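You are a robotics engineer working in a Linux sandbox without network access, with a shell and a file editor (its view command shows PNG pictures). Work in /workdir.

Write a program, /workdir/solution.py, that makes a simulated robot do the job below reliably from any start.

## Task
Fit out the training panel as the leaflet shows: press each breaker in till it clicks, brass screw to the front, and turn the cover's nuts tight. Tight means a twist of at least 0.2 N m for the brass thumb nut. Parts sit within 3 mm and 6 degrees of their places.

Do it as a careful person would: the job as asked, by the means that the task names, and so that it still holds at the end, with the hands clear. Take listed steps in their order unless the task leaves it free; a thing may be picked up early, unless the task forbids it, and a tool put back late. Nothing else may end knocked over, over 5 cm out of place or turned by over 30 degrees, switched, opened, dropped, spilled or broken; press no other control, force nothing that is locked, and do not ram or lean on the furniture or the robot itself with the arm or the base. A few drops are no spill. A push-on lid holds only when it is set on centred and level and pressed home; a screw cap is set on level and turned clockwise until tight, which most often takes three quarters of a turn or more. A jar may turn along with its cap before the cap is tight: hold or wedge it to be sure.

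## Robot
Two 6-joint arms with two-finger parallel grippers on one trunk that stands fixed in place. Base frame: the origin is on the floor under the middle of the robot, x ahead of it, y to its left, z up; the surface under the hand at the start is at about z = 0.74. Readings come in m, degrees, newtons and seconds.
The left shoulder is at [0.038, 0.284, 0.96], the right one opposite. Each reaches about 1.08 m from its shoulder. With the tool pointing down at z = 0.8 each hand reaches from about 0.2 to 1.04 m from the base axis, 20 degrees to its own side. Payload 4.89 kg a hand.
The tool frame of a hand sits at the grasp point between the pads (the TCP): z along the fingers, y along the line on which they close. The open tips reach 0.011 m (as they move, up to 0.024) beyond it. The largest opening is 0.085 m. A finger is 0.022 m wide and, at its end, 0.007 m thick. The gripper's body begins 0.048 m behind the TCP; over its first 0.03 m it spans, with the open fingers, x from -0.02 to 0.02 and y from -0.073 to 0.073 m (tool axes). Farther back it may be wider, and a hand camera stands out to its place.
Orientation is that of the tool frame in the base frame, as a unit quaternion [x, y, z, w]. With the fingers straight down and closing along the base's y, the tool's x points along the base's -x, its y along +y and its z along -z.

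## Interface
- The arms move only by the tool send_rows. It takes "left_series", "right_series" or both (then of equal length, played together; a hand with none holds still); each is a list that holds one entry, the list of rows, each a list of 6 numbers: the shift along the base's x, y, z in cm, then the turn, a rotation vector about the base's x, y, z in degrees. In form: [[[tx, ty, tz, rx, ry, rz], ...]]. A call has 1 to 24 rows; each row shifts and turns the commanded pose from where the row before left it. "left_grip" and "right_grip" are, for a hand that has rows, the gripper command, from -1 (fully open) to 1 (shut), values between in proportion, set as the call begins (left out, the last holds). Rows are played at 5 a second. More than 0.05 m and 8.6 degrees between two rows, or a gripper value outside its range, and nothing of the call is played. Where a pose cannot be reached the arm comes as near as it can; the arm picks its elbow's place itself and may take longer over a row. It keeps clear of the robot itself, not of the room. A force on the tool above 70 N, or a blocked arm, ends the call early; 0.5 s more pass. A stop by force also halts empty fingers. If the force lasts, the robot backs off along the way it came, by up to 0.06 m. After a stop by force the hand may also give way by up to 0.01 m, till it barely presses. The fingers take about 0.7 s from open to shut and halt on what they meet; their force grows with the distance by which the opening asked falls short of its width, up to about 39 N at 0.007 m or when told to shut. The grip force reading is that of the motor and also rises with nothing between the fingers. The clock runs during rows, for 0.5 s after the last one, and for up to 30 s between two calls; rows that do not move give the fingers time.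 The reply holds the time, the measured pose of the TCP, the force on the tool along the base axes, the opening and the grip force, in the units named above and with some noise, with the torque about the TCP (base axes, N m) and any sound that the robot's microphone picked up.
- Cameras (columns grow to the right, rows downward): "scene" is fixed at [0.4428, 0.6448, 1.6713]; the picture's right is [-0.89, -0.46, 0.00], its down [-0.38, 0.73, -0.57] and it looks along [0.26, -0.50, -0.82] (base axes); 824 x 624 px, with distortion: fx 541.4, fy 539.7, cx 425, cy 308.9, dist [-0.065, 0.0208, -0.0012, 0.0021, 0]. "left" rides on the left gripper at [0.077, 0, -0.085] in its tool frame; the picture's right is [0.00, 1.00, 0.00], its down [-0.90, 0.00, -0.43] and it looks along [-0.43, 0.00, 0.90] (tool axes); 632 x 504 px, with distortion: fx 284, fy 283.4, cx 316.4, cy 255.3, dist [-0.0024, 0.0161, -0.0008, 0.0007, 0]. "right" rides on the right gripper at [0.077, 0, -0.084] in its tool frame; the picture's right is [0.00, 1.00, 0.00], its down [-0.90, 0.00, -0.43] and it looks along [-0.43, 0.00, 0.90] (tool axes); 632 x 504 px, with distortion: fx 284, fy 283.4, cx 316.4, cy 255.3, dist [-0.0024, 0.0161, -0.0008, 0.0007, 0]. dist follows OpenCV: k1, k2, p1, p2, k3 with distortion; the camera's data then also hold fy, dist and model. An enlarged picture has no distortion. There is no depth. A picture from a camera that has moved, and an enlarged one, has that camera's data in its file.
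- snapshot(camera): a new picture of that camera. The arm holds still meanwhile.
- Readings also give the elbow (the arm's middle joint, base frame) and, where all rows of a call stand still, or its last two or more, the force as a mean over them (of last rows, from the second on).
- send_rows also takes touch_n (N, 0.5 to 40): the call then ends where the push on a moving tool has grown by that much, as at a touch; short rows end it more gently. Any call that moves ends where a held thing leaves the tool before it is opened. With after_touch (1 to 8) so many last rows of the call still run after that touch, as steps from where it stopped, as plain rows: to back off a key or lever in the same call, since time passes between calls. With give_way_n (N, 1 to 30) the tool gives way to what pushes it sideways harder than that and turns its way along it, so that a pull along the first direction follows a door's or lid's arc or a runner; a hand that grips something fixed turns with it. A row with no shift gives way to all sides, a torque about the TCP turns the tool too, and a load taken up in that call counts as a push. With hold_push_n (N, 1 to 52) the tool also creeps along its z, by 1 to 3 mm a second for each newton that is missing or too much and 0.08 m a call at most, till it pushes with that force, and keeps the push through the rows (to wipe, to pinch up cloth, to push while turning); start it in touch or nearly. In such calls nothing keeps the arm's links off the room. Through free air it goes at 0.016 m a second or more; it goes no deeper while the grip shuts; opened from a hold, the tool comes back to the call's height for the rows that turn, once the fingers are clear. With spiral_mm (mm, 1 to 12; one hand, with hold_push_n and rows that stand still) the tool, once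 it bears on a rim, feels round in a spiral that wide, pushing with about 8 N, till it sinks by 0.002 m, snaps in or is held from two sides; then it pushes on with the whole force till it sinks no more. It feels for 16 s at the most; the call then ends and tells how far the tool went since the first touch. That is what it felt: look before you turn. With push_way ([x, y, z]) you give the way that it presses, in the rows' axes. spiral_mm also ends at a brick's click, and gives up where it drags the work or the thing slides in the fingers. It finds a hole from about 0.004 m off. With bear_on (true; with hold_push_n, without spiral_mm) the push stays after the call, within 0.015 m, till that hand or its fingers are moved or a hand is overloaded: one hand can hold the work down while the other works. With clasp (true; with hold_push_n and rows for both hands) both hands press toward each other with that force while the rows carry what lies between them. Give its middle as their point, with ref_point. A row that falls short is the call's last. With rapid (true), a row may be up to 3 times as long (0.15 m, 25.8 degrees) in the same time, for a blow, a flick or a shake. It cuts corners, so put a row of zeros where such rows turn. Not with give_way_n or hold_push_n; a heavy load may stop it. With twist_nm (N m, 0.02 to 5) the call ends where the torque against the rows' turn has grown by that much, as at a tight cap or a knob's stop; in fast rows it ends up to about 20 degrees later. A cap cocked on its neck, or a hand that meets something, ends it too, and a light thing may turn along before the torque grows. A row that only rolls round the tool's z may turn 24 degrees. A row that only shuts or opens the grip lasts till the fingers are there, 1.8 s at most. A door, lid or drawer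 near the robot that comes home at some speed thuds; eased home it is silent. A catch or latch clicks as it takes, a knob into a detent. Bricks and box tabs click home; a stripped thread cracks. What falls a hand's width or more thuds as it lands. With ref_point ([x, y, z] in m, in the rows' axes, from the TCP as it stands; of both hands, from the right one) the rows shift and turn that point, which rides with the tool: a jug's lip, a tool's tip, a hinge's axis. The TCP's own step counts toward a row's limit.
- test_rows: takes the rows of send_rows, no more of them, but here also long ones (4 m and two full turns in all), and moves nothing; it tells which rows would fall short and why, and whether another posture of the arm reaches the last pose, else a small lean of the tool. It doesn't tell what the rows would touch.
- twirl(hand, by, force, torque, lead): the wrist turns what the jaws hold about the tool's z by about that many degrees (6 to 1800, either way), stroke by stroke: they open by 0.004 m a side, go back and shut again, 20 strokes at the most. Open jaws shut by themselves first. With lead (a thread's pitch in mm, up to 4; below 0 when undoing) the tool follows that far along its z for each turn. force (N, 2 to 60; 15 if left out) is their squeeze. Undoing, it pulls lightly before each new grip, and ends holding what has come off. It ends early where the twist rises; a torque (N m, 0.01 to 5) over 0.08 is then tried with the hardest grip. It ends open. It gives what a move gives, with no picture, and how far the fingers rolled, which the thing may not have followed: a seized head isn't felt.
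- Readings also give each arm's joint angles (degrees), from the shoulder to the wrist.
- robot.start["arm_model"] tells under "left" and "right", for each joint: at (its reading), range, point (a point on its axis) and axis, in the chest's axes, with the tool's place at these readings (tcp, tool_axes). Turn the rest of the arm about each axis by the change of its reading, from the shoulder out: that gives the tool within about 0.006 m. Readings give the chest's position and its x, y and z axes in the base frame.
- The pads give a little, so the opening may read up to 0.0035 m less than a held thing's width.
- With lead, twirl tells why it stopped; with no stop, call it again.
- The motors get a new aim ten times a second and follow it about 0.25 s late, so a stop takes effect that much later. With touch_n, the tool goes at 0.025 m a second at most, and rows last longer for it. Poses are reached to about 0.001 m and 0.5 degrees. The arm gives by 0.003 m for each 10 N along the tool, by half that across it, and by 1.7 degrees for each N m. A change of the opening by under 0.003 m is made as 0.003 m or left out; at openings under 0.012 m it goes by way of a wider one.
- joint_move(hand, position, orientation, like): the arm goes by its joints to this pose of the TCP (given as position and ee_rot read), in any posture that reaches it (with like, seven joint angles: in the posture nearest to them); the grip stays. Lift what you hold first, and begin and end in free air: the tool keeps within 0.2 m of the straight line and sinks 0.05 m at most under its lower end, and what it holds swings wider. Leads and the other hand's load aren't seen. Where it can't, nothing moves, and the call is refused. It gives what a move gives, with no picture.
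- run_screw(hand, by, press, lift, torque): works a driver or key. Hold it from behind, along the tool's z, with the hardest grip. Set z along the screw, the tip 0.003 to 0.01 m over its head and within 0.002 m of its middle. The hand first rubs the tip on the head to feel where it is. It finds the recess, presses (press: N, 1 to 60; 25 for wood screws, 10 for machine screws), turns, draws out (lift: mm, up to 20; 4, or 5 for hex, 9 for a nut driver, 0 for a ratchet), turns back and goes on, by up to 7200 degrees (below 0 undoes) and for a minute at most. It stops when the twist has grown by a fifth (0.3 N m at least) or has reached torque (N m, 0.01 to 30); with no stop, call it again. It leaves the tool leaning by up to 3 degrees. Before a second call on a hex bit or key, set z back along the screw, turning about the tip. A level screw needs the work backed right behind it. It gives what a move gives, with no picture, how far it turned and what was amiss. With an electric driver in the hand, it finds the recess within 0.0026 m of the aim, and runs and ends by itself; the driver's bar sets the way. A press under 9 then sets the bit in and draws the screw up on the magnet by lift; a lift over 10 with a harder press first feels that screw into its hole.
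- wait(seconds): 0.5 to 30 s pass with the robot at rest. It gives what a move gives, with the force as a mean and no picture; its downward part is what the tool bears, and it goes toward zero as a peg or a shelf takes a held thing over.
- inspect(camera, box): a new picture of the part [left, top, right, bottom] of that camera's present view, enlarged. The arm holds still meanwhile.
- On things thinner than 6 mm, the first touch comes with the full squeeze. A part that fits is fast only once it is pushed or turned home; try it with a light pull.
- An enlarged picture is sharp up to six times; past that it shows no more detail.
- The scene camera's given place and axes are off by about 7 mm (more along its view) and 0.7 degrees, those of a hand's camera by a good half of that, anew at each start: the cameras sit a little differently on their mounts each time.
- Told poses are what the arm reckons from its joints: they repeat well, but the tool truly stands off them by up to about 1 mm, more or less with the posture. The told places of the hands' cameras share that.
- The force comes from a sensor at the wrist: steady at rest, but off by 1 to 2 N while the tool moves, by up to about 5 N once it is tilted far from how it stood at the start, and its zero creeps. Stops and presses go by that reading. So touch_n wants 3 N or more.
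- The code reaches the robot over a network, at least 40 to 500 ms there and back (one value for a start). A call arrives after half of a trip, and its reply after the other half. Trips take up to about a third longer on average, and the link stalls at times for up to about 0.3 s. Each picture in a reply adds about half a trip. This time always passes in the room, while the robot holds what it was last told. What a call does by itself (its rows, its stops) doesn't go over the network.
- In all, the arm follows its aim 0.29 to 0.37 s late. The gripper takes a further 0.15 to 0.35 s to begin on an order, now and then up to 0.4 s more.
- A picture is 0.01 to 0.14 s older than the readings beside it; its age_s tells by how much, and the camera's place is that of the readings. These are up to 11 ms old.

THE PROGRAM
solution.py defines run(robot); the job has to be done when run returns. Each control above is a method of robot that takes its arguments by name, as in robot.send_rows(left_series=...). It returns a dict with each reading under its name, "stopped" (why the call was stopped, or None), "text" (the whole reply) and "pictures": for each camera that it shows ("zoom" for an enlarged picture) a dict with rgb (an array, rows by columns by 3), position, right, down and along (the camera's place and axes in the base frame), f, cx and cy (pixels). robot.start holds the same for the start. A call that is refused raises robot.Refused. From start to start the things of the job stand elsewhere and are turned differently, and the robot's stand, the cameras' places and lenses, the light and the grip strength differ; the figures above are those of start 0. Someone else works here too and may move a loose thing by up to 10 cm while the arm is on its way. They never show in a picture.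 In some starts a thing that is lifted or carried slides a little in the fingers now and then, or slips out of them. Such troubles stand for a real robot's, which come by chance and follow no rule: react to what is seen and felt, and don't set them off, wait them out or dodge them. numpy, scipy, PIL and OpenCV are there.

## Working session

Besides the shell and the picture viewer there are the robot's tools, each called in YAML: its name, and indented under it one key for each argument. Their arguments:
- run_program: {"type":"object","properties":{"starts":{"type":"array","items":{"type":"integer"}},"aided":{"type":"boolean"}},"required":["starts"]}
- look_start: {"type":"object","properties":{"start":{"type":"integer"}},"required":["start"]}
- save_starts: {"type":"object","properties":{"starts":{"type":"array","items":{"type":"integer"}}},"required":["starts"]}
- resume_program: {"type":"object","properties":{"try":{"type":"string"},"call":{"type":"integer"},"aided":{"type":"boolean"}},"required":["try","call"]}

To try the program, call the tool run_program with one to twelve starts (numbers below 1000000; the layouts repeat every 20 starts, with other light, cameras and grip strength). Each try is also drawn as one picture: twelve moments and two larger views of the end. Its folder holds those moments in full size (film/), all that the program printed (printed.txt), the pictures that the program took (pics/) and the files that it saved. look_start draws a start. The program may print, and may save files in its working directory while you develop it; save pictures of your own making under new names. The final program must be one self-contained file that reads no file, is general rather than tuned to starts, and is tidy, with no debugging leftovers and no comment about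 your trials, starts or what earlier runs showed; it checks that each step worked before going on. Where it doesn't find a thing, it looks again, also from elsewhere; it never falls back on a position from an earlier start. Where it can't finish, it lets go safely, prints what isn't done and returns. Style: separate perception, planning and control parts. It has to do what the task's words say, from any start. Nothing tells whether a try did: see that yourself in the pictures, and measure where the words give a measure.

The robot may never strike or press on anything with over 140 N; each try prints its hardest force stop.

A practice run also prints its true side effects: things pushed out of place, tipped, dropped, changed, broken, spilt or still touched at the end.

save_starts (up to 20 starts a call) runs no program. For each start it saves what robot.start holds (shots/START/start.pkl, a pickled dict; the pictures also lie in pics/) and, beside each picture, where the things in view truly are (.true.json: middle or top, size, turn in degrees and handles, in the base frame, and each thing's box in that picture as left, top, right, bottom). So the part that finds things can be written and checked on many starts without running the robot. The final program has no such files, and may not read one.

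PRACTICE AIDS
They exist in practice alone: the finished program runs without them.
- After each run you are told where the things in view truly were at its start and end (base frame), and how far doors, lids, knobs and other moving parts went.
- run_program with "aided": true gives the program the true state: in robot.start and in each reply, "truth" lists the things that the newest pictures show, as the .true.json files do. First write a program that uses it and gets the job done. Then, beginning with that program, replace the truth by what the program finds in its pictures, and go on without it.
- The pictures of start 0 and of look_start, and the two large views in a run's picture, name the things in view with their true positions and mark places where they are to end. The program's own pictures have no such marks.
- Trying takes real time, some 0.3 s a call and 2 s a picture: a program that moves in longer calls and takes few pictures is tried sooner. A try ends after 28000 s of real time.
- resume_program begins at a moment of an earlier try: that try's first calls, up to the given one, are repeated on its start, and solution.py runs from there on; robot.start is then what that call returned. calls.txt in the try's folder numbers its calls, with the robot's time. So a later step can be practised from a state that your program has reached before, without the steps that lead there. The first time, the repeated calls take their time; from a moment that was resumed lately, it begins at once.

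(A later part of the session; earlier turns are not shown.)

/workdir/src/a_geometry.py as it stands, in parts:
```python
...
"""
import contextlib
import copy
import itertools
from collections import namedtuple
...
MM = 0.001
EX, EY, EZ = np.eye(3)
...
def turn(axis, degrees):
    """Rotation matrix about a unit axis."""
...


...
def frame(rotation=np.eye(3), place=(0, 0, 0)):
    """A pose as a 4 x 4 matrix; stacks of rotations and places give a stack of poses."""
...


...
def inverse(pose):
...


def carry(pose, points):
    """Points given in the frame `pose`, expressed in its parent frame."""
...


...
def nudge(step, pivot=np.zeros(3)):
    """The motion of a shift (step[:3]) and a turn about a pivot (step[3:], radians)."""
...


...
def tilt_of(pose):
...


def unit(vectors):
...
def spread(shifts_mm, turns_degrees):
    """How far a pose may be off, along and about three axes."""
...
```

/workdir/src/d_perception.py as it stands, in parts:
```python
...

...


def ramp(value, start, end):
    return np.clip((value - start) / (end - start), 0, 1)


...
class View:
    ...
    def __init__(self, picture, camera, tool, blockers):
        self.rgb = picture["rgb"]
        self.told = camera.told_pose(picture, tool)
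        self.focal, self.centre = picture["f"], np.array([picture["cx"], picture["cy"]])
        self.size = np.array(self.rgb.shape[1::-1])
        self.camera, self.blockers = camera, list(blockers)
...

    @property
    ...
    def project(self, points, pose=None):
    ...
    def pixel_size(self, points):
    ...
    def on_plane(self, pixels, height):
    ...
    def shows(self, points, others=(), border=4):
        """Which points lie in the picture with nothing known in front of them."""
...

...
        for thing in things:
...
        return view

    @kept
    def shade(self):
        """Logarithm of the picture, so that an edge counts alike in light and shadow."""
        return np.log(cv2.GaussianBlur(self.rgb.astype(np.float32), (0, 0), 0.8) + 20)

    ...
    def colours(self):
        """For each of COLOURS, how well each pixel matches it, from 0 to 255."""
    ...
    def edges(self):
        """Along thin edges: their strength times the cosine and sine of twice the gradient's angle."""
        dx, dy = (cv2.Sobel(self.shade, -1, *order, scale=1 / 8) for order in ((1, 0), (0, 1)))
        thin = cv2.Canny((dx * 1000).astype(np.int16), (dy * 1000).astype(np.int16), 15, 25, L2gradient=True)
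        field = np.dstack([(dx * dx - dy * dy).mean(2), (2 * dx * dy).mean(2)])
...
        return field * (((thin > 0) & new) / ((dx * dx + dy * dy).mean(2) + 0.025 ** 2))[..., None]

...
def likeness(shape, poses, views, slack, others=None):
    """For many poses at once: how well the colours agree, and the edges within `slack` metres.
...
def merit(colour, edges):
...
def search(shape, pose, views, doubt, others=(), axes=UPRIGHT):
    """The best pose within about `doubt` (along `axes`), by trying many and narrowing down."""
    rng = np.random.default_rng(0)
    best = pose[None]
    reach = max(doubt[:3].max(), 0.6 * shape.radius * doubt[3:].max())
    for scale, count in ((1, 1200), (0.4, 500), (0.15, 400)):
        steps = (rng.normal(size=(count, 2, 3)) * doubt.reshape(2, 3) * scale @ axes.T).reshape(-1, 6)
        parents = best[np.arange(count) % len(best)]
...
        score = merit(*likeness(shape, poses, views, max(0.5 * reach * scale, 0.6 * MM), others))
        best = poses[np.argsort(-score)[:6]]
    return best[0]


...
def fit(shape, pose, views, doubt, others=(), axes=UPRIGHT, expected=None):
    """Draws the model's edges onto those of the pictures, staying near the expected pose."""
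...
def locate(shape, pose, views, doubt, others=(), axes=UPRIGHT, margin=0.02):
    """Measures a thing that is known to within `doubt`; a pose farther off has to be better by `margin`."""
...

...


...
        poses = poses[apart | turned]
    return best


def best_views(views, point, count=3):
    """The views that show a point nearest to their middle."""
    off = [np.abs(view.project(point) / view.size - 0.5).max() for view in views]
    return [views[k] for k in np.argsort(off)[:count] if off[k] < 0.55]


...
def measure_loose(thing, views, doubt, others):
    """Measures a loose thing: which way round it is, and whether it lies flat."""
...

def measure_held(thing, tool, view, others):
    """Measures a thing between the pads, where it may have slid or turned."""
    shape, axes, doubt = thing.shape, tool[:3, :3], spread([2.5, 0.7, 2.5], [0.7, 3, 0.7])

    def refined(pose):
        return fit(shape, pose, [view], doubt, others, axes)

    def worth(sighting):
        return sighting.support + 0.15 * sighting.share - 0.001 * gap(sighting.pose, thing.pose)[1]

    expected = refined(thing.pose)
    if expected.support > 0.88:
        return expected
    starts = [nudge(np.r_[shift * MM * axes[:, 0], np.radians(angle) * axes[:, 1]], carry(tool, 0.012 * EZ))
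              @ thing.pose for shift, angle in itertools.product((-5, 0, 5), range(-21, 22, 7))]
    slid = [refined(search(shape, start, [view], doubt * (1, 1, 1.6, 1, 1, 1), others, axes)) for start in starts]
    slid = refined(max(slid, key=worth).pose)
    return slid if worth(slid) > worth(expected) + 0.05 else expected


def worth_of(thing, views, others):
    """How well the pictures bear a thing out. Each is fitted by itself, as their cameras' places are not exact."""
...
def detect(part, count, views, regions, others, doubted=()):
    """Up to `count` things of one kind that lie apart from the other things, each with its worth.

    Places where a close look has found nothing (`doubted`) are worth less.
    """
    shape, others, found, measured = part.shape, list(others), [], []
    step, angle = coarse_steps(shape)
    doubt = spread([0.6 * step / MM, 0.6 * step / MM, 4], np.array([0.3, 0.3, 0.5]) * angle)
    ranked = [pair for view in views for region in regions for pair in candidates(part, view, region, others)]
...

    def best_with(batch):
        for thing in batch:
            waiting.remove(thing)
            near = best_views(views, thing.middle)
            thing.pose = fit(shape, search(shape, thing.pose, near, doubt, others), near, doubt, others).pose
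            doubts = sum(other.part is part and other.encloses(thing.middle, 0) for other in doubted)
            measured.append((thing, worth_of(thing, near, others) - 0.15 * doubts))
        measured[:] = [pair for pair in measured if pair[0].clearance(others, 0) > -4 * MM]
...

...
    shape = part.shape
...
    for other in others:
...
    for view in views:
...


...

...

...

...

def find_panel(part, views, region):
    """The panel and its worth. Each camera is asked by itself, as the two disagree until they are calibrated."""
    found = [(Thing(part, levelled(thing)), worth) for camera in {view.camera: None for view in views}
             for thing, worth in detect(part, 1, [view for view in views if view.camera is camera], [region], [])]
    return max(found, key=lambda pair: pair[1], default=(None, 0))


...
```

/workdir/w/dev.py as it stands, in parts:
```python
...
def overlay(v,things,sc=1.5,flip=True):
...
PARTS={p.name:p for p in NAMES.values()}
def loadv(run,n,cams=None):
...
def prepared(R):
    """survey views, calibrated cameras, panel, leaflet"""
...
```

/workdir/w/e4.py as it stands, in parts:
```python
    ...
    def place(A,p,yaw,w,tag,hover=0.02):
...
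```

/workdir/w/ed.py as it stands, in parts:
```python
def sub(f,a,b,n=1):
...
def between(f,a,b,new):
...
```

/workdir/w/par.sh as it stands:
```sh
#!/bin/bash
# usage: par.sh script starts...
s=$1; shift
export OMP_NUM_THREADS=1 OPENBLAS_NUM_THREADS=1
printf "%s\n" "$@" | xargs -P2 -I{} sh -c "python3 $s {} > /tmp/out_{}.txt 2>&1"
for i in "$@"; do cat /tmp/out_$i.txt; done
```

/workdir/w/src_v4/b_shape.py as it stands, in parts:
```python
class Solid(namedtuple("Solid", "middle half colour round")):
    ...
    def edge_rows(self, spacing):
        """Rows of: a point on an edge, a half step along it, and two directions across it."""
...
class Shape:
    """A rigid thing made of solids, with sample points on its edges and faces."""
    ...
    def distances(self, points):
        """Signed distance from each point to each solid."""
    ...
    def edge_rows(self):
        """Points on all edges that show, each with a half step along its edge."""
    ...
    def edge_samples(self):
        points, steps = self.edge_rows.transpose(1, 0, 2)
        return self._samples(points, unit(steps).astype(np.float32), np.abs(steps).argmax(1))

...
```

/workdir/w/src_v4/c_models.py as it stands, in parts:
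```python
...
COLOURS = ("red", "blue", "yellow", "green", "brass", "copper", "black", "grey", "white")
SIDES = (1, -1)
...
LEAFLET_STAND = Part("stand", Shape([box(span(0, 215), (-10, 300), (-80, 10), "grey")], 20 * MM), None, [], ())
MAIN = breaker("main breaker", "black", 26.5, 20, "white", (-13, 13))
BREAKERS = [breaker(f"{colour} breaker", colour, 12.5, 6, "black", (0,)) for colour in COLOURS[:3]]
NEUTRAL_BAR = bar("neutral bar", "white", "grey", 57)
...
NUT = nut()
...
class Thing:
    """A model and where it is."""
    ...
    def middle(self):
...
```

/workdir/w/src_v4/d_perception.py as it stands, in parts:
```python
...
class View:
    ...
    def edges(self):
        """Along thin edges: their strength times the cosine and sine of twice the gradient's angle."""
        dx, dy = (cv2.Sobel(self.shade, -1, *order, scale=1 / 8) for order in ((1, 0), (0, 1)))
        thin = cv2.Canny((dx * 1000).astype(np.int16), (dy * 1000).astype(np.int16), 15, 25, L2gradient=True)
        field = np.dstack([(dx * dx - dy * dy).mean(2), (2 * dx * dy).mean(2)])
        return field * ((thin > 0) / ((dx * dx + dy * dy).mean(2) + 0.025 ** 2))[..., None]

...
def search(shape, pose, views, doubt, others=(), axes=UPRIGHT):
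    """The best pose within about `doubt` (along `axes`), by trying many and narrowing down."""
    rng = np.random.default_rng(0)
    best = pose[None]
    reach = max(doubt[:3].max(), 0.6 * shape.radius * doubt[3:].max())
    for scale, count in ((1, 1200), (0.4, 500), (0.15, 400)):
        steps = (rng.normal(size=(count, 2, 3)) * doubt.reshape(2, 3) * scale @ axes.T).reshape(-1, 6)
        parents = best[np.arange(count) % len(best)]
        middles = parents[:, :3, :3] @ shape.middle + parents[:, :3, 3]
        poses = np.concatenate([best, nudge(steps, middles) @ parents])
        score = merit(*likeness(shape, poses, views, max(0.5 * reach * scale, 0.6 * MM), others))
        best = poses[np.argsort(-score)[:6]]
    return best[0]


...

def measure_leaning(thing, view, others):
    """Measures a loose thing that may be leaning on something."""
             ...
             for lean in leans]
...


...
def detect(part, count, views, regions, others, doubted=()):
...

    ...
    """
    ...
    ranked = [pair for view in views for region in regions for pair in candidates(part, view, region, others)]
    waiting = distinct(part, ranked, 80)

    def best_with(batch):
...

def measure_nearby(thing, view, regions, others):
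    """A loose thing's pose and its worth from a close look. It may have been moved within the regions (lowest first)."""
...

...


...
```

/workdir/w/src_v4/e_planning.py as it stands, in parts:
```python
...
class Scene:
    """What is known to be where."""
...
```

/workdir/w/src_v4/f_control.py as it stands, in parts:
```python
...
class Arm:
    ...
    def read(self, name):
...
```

View /workdir/w/o.png

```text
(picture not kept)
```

```bash
cd /workdir/w && python3 - <<'E'
from ed import *
sub('d','import','import',0) if False else None
sub('a','import contextlib\n','import contextlib\nimport copy\n')
sub('d','''        self.camera, self.blockers = camera, list(blockers)
''','''        self.camera, self.blockers = camera, list(blockers)
        self.explained = np.zeros(2, np.float32)
''')
sub('d','''    @kept
    def shade(self):''','''    def without(self, things):
        """This view without the edges that these things account for."""
        view = copy.copy(self)
        view.explained = np.zeros((*self.rgb.shape[:2], 2), np.float32)
        for thing in things:
            others = [other for other in things if other is not thing]
            pose = fit(thing.shape, thing.pose, [self], spread(1, 0.2), others).pose
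            points, steps = thing.shape.edges(carry(inverse(pose), self.eye))
            shown = self.shows(carry(pose, points), others)
            starts, ends = (self.project(carry(pose, (points + 1.5 * end * steps)[shown])) for end in SIDES)
            for start, end, (x, y) in zip(starts, ends, unit(ends - starts + 1e-9).tolist()):
                cv2.line(view.explained, *np.int32(np.round([start, end])).tolist(), (y * y - x * x, -2 * x * y), 4)
        return view

    @kept
    def shade(self):''')
sub('d','''        return field * ((thin > 0) / (''','''        new = (field * self.explained).sum(2) <= 0.7 * np.linalg.norm(field, axis=2)
        return field * (((thin > 0) & new) / (''')
between('d','def distinct(','def best_views(','''def middles_of(shape, poses):
    return poses[:, :3, :3] @ shape.middle + poses[:, :3, 3]


def distinct(shape, poses, scores, count, share):
    """The best poses, without any that lies within this share of the shape's size of a better one."""
    poses, best = poses[np.argsort(-scores)[:100 * count]], []
    while len(poses) and len(best) < count:
        best.append(poses[0].copy())
        middles = middles_of(shape, poses)
        apart = np.linalg.norm(middles - middles[0], axis=1) > share * shape.radius
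        turned = (poses[:, :3, :3] * poses[0, :3, :3]).sum((1, 2)) < 1 + 2 * np.cos(1.7 * share)
        poses = poses[apart | turned]
    return best


''')
sub('d','''        middles = parents[:, :3, :3] @ shape.middle + parents[:, :3, 3]
        poses = np.concatenate([best, nudge(steps, middles) @ parents])''','''        poses = np.concatenate([best, nudge(steps, middles_of(shape, parents)) @ parents])''')
sub('d','''    waiting = distinct(part, ranked, 80)
''','''    scores, poses = (np.array([pair[k] for pair in ranked]) for k in (0, 1))
    waiting = [Thing(part, pose) for pose in distinct(shape, poses, scores, 80, 0.3)]
''')
between('d','def measure_leaning(','def measure_held(','')
between('d','def measure_nearby(','def find_panel(','''def likely_middles(part, place, views, others, rng):
    """Random points over the table round a place, most of them where the pictures show the part's colour and edges."""
    shape = part.shape
    points = place + rng.uniform((-NEARBY, -NEARBY, 0), (NEARBY, NEARBY, 0.11), (60000, 3))
    for other in others:
        depths = [other.shape.distances(carry(inverse(other.pose), batch)).min(1) for batch in np.array_split(points, 30)]
        points = points[np.concatenate(depths) > 0.3 * (shape.high - shape.low).min() - 4 * MM]
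    chance = np.ones(len(points))
    for view in views:
        window = (int(shape.radius / view.pixel_size(place)) | 1,) * 2
        busy = cv2.blur((view.edges ** 2).sum(2), window)
        tinted = cv2.blur(view.colours[COLOURS.index(part.key)], window) / 255 + 0.05
        u, v = np.clip(view.project(points), 0, view.size - 1).astype(int).T
        chance *= (np.abs(busy * tinted)[v, u] + 1e-5) ** (2 / len(views))
    return points[rng.choice(len(points), 150000, p=chance / chance.sum())]


def find_anyhow(part, place, views, others):
    """A part that lies in any pose near a place on the table, and its worth; tries many poses and breeds the best."""
    shape, rng = part.shape, np.random.default_rng(0)
    bare = [view.without(others) for view in views]

    def standing(rotations, middles):
        lowest = (rotations[:, 2] @ (shape.edge_samples.points - shape.middle).T).min(1) + middles[:, 2]
        return frame(rotations, middles - rotations @ shape.middle + np.outer(np.maximum(place[2] - lowest, 0), EZ))

    def evidence(poses, slack):
        detail = shape.edge_samples.seen.mean(1)[np.argmax(poses[:, 2, :3] @ Shape.SIGHT_LINES.T, axis=1)]
        return merit(*likeness(shape, poses, bare, slack)) * detail ** DETAIL

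    middles = likely_middles(part, place, bare, others, rng)
    poses = standing(Rotation.from_quat(rng.normal(size=(len(middles), 4))).as_matrix(), middles)
    for count, share in zip((200, 100, 60, 40, 20), 0.12 * 0.7 ** np.arange(5)):
        batches = np.array_split(poses, 1 + len(poses) // 2000)
        scores = np.concatenate([evidence(batch, share * shape.radius) for batch in batches])
        best = np.array(distinct(shape, poses, scores, count, 2 * share + 0.1))
        parents = np.repeat(best, 200, axis=0)
        flips = QUARTER_TURNS[rng.integers(24, size=len(parents)) * (rng.random(len(parents)) < 0.3)]
        shifts, turns = rng.normal(size=(2, len(parents), 3)) * share
        poses = np.r_[best, standing(Rotation.from_rotvec(1.3 * turns).as_matrix() @ parents[:, :3, :3] @ flips,
                                     middles_of(shape, parents) + 0.8 * shape.radius * shifts)]
    things = [Thing(part, fit(shape, search(shape, pose, bare, spread(2, 3), others), views, spread(3, 3), others).pose)
              for pose in best]
    rated = [(thing, worth_of(thing, views, others), evidence(thing.pose[None], 1.2 * MM)[0])
             for thing in things if could_rest(thing, place[2], others)]
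    return sorted(rated, key=lambda r: -r[1] * r[2])


def could_rest(thing, height, others):
    """Whether a thing lies on the table, on a board or against another thing, and not within any."""
    clearance = thing.clearance(others, 0.01)
    return clearance > -5 * MM and thing.bottom > height - 4 * MM and (thing.bottom < height + 0.022 or clearance < 4 * MM)


''')
sub('d','''def ramp(''','''NEARBY = 0.12           # m round a place within which a fallen or moved part is sought
DETAIL = 0.5
QUARTER_TURNS = Rotation.create_group("O").as_matrix()[np.argsort(Rotation.create_group("O").magnitude())]


def ramp(''')
E
cat > t38.py <<'E'
from dev import *
import dev
dev.DETAIL=float(os.environ.get('D',0.5))
def cases(R):
    lines=open(f'/workdir/runs/{R}/log.txt').read().split('\n')
    for i,l in enumerate(lines):
        if ' DROP ' not in l: continue
        name=l.split('DROP ')[1].split(' [')[0]; ns=[]
        for k,m in enumerate(lines[i:]):
            if ' view ' in m: ns.append(int(m.split()[-1]))
            if 'detect' in m: break
        if len(ns)>=4: yield PARTS[name],ns[-2:]
REAL={'013_start43':[(BREAKERS[1],(50,51))],'013_start47':[(MAIN,(53,54)),(MAIN,(39,40)),(NEUTRAL_BAR,(53,54)),(NUT,(53,54))],'013_start52':[(BREAKERS[1],(80,81)),(BREAKERS[0],(80,81)),(MAIN,(80,81))]}
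for R in sys.argv[1:]:
    cams=None if R in REAL else prepared(R)[1]; ims=[]
    for part,ns in REAL.get(R) or cases(R):
        V=[loadv(R,n,cams) for n in ns]; T=V[-1].things
        point=V[0].on_plane(np.array([[316,252.]]),0.76)[0]; point[2]=T[0].pose[2,3]; t=time.time()
        res=find_anyhow(part,point,V,T+[Thing(LEAFLET_STAND,T[1].pose)])
        if not res: print(R[-2:],ns,part.name,'none'); continue
        th,w,lk=res[0]; far=[r for r in res if np.linalg.norm(r[0].middle-th.middle)>0.006 or abs(tilt_of(r[0].pose)-tilt_of(th.pose))>20]
        print(R[-2:],ns,part.name,f'{time.time()-t:.0f}s {w:.2f} {lk:.2f}',(th.middle*1000).round(),round(tilt_of(th.pose)),'| other',far and f'{far[0][1]:.2f} {far[0][2]:.2f} t{tilt_of(far[0][0].pose):.0f}')
        u,v=V[0].project(th.middle).astype(int).clip(0,(631,503)); im=np.pad(overlay(V[0],[th],1.2,False),((300,300),(300,300),(0,0)))
        u,v=int(u*1.2),int(v*1.2); ims.append(im[v+180:v+420,u+180:u+420][::-1,::-1])
    cv2.imwrite(f'o_{R}.png',np.hstack((ims+[ims[0]*0]*8)[:8]))
E
./par.sh t38.py 012_start23 012_start25 012_start34 012_start24 013_start43 013_start47 013_start52 2>&1 | cut -c1-200
```

```text
23 [31, 32] neutral bar 9s 0.71 0.44 [595. 330. 760.] 1 | other 0.50 0.28 t167
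23 [52, 53] ground bar 8s 0.80 0.50 [561. 276. 761.] 1 | other 0.32 0.25 t43
23 [69, 70] main breaker 9s 0.76 0.51 [464.   5. 774.] 1 | other 0.42 0.28 t149
23 [84, 85] red breaker 10s 0.78 0.47 [ 544. -165.  755.] 100 | other 0.43 0.28 t111
23 [100, 101] blue breaker 7s 0.76 0.46 [ 711. -277.  782.] 1 | other []
23 [114, 115] cover 8s 0.83 0.58 [668. 440. 774.] 0 | other 0.36 0.29 t54
23 [129, 130] thumb nut 8s 0.81 0.64 [812. 316. 759.] 179 | other []
23 [150, 151] thumb nut 8s 0.61 0.55 [504. 204. 749.] 179 | other []
25 [57, 58] neutral bar 9s 0.70 0.47 [548. 289. 761.] 1 | other 0.41 0.30 t8
25 [72, 73] ground bar 8s 0.72 0.32 [427. 256. 754.] 114 | other 0.51 0.25 t160
25 [120, 121] main breaker 8s 0.74 0.51 [ 646. -230.  783.] 0 | other 0.36 0.34 t87
25 [134, 135] red breaker 8s 0.79 0.49 [ 539. -167.  756.] 101 | other 0.33 0.27 t86
25 [149, 150] blue breaker 9s 0.75 0.44 [ 657. -309.  784.] 1 | other 0.33 0.24 t15
25 [164, 165] cover 8s 0.31 0.40 [522. 285. 924.] 94 | other 0.23 0.50 t96
25 [178, 179] thumb nut 6s 0.40 0.32 [633. 264. 752.] 113 | other 0.37 0.25 t88
25 [195, 196] thumb nut none
34 [31, 32] neutral bar 9s 0.78 0.51 [749. 335. 760.] 2 | other 0.54 0.31 t161
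34 [45, 46] ground bar 8s 0.83 0.55 [751. 289. 763.] 1 | other 0.35 0.25 t32
34 [76, 77] main breaker 8s 0.71 0.56 [556.  85. 773.] 1 | other 0.39 0.40 t6
34 [91, 92] red breaker 8s 0.66 0.35 [ 752. -171.  782.] 1 | other 0.32 0.20 t28
34 [105, 106] blue breaker 8s 0.74 0.41 [ 867. -211.  760.] 88 | other 0.55 0.33 t96
34 [119, 120] cover 8s 0.89 0.63 [812. 441. 774.] 0 | other 0.31 0.35 t75
34 [134, 135] thumb nut 8s 0.89 0.61 [853. 316. 759.] 3 | other []
34 [149, 150] thumb nut 11s 0.89 0.61 [936. 305. 760.] 1 | other []
24 [31, 32] neutral bar 8s 0.84 0.58 [544. 246. 756.] 78 | other 0.76 0.61 t77
24 [41, 42] ground bar 8s 0.80 0.49 [637. 181. 747.] 90 | other 0.56 0.33 t86
43 (50, 51) blue breaker 8s 0.76 0.25 [627.  17. 784.] 144 | other 0.46 0.18 t141
47 (53, 54) main breaker 8s 0.70 0.35 [516. -24. 785.] 1 | other 0.53 0.22 t169
47 (39, 40) main breaker 8s 0.80 0.50 [ 544. -162.  776.] 91 | other 0.47 0.32 t90
47 (53, 54) neutral bar 7s 0.29 0.22 [520. -15. 793.] 87 | other 0.20 0.30 t62
47 (53, 54) thumb nut 7s 0.30 0.14 [594. -74. 771.] 81 | other 0.29 0.14 t82
52 (80, 81) blue breaker 14s 0.81 0.29 [614.  72. 781.] 46 | other 0.46 0.13 t135
52 (80, 81) red breaker 11s 0.34 0.24 [594. -40. 843.] 155 | other 0.33 0.13 t136
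52 (80, 81) main breaker none
```

```bash
cd /workdir/w && cat > t39.py <<'E'
from dev import *
R='012_start25'; cams=prepared(R)[1]
v=loadv(R,185,cams); sc=Scene(); sc.panel,sc.leaflet,*sc.loose=v.things
th=min([t for t in sc.loose if t.part is NUT],key=lambda t:t.middle[0]); f=measure_loose(th,[v],spread(3,3),[]); th.pose=f.pose; print(f.merit,th.middle,tilt_of(th.pose))
V=[loadv(R,n,cams) for n in (178,179)]
g=locate(NUT.shape,th.pose,V,spread(2,2)); q=Thing(NUT,g.pose); print(g[1:],q.middle,tilt_of(g.pose),worth_of(q,V,[]),[fit(NUT.shape,g.pose,[w],spread(1.5,.3))[1:] for w in V],likeness(NUT.shape,g.pose[None],V,1.2*MM).ravel())
ims=[]
for w in V+[v]:
    a,b=w.project(th.middle).astype(int)
    e=cv2.resize(np.uint8(255*np.linalg.norm(w.edges,axis=2).clip(0,1)),None,fx=4,fy=4,interpolation=cv2.INTER_NEAREST)[...,None].repeat(3,2)
    c=cv2.resize(w.colours[COLOURS.index('brass')],None,fx=4,fy=4)[...,None].repeat(3,2)
    ims.append(np.hstack([im[4*b-200:4*b+200,4*a-200:4*a+200] for im in (overlay(w,[],4,False),overlay(w,[q],4,False),e,c)]))
cv2.imwrite('o.png',np.vstack(ims))
E
python3 t39.py
```

```text
0.9029003517103993 [0.631 0.262 0.761] 90.00073276272477
(np.float64(0.6233075641565106), np.float64(0.8180051700070905), np.float64(1.0)) [0.632 0.263 0.76 ] 90.5996273865443 0.6785421518567353 [(np.float64(0.6879861048054138), np.float64(0.8703016010311733), np.float64(1.0)), (np.float64(0.6690988774502089), np.float64(0.9044152320971887), np.float64(1.0))] [0.702 0.297]
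```

View /workdir/w/o.png

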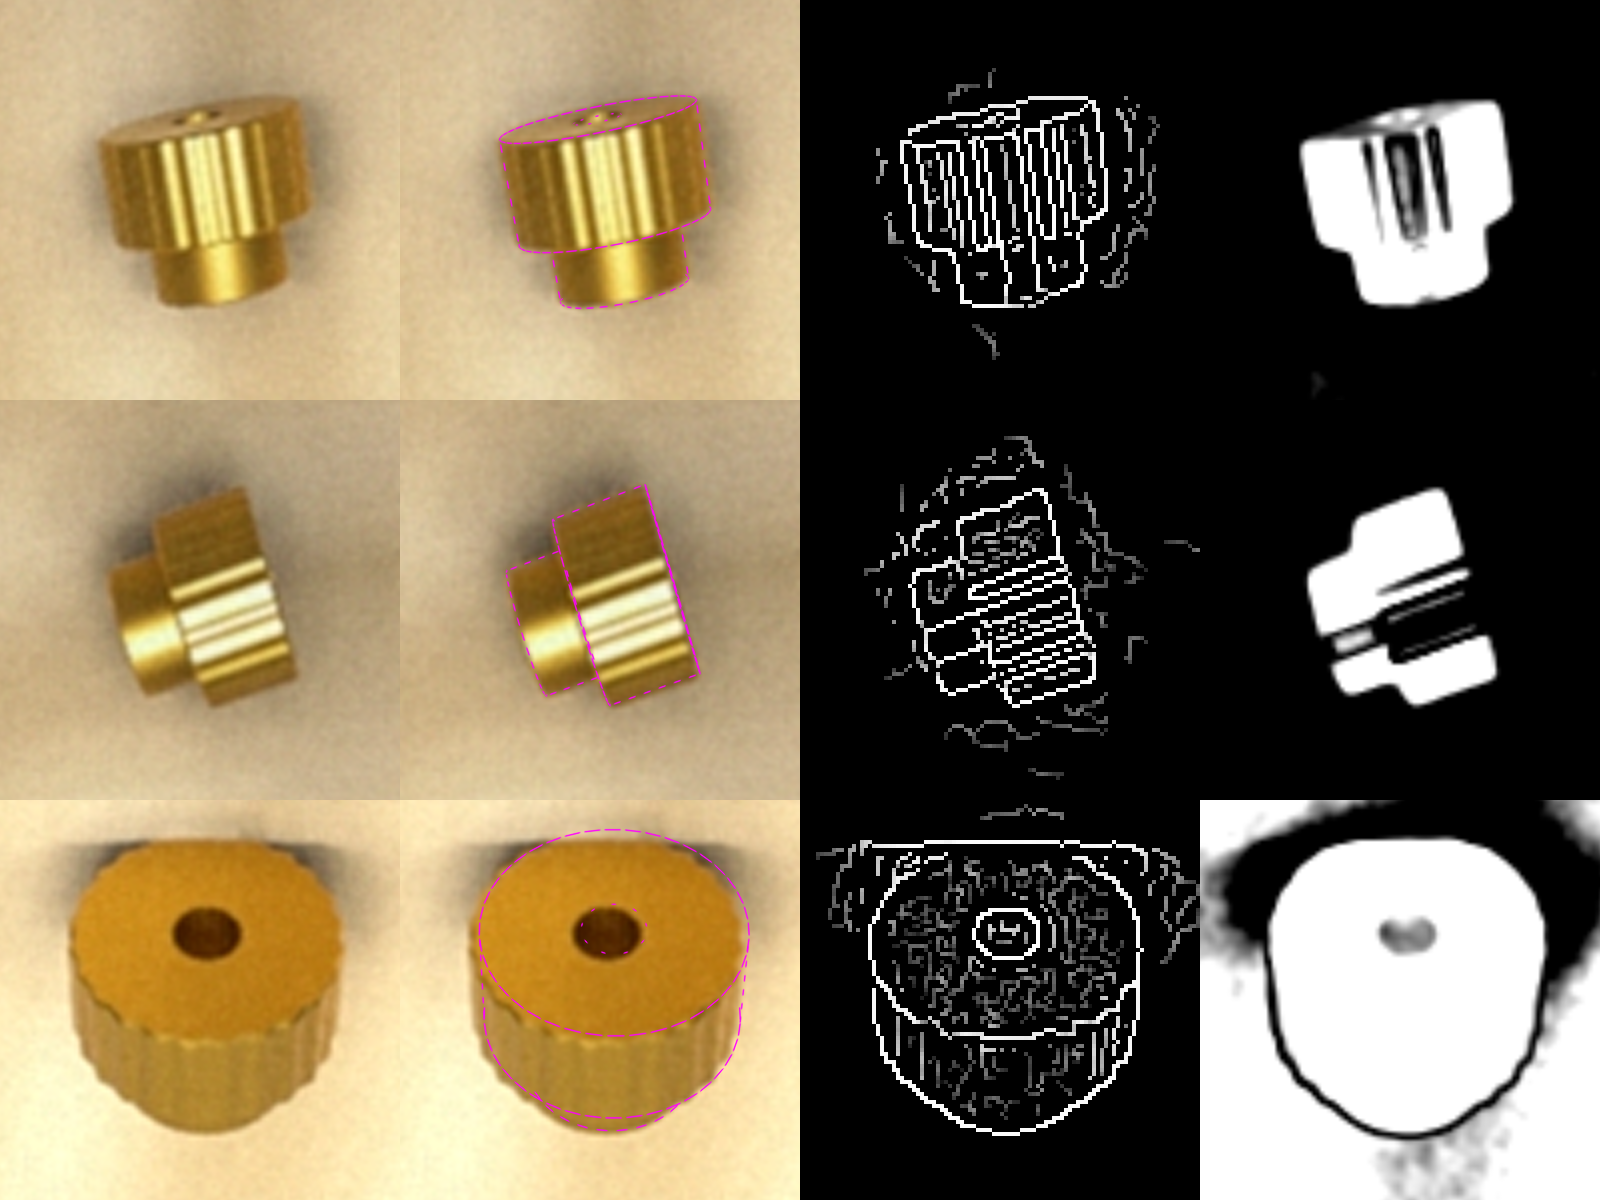

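```bash
cd /workdir/w && python3 - <<'E'
from ed import *
sub('b','''        points, steps = self.edge_rows.transpose(1, 0, 2)
        return''','''        """Points on the edges, and on the lines that run along thick cylinders."""
        mantles = [(middle + half[0] * turn(EZ, angle) @ EX, EZ) for angle in range(0, 360, 15)
                   for middle, half in zip(self.middles[self.rounds], self.halves[self.rounds]) if half[0] > 8 * MM]
        points, steps = np.array([*self.edge_rows, *mantles]).transpose(1, 0, 2)
        return''')
sub('d','''    poses = standing(Rotation.from_quat(rng.normal(size=(len(middles), 4))).as_matrix(), middles)
''','''    rotations = Rotation.from_quat(rng.normal(size=(len(middles), 4))).as_matrix()
    flat = np.array([turn(EZ, yaw) @ rest for rest in part.rests for yaw in range(0, 360, 3)])
    rotations[::4] = rng.choice(flat, len(rotations[::4]))
    poses = standing(rotations, middles)
''')
E
./par.sh t38.py 012_start23 012_start25 012_start34 012_start24 013_start43 013_start47 013_start52 2>&1 | cut -c1-200
```

```text
23 [31, 32] neutral bar 11s 0.71 0.45 [595. 330. 760.] 2 | other 0.56 0.25 t175
23 [52, 53] ground bar 10s 0.79 0.50 [561. 276. 762.] 1 | other 0.38 0.19 t102
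23 [69, 70] main breaker 11s 0.76 0.51 [464.   5. 774.] 1 | other 0.43 0.31 t111
23 [84, 85] red breaker 12s 0.75 0.48 [ 544. -165.  754.] 102 | other 0.58 0.28 t110
23 [100, 101] blue breaker 9s 0.76 0.46 [ 711. -277.  782.] 1 | other 0.32 0.23 t22
23 [114, 115] cover 11s 0.83 0.58 [668. 440. 774.] 0 | other 0.25 0.41 t54
23 [129, 130] thumb nut 12s 0.80 0.54 [812. 316. 759.] 178 | other []
23 [150, 151] thumb nut 11s 0.62 0.45 [504. 204. 750.] 179 | other 0.42 0.36 t156
25 [57, 58] neutral bar 12s 0.71 0.47 [548. 289. 761.] 1 | other 0.39 0.25 t36
25 [72, 73] ground bar 10s 0.74 0.29 [428. 256. 754.] 114 | other 0.51 0.23 t162
25 [120, 121] main breaker 11s 0.74 0.51 [ 646. -230.  783.] 0 | other 0.40 0.32 t34
25 [134, 135] red breaker 10s 0.78 0.49 [ 539. -167.  756.] 101 | other 0.38 0.25 t116
25 [149, 150] blue breaker 13s 0.75 0.44 [ 657. -309.  784.] 1 | other 0.30 0.24 t21
25 [164, 165] cover 12s 0.86 0.59 [618. 393. 774.] 0 | other 0.28 0.34 t73
25 [178, 179] thumb nut 9s 0.74 0.27 [632. 263. 760.] 90 | other 0.48 0.24 t177
25 [195, 196] thumb nut none
34 [31, 32] neutral bar 12s 0.77 0.50 [749. 335. 761.] 1 | other 0.37 0.28 t92
34 [45, 46] ground bar 13s 0.82 0.55 [751. 289. 763.] 1 | other 0.39 0.23 t35
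34 [76, 77] main breaker 12s 0.69 0.55 [556.  86. 772.] 2 | other 0.44 0.42 t6
34 [91, 92] red breaker 12s 0.66 0.36 [ 752. -171.  782.] 1 | other 0.44 0.18 t87
34 [105, 106] blue breaker 11s 0.78 0.39 [ 867. -211.  761.] 89 | other 0.53 0.34 t96
34 [119, 120] cover 11s 0.89 0.63 [812. 441. 774.] 0 | other 0.53 0.36 t5
34 [134, 135] thumb nut 11s 0.88 0.52 [853. 316. 759.] 4 | other []
34 [149, 150] thumb nut 10s 0.88 0.49 [936. 305. 759.] 1 | other []
24 [31, 32] neutral bar 11s 0.82 0.63 [545. 245. 753.] 78 | other 0.75 0.60 t74
24 [41, 42] ground bar 10s 0.81 0.50 [637. 181. 747.] 90 | other 0.51 0.27 t87
43 (50, 51) blue breaker 11s 0.77 0.25 [627.  17. 784.] 144 | other 0.49 0.21 t147
47 (53, 54) main breaker 10s 0.72 0.35 [515. -24. 785.] 1 | other 0.54 0.22 t169
47 (39, 40) main breaker 11s 0.80 0.50 [ 544. -162.  776.] 91 | other 0.49 0.32 t90
47 (53, 54) neutral bar 10s 0.29 0.27 [622. 101. 817.] 61 | other 0.28 0.26 t61
47 (53, 54) thumb nut 10s 0.42 0.09 [566. -79. 759.] 100 | other 0.29 0.09 t169
52 (80, 81) blue breaker 11s 0.81 0.29 [614.  72. 781.] 46 | other 0.37 0.18 t161
52 (80, 81) red breaker 10s 0.33 0.21 [594. -40. 844.] 155 | other 0.31 0.14 t160
52 (80, 81) main breaker 10s 0.32 0.13 [627. 175. 796.] 102 | other []
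```

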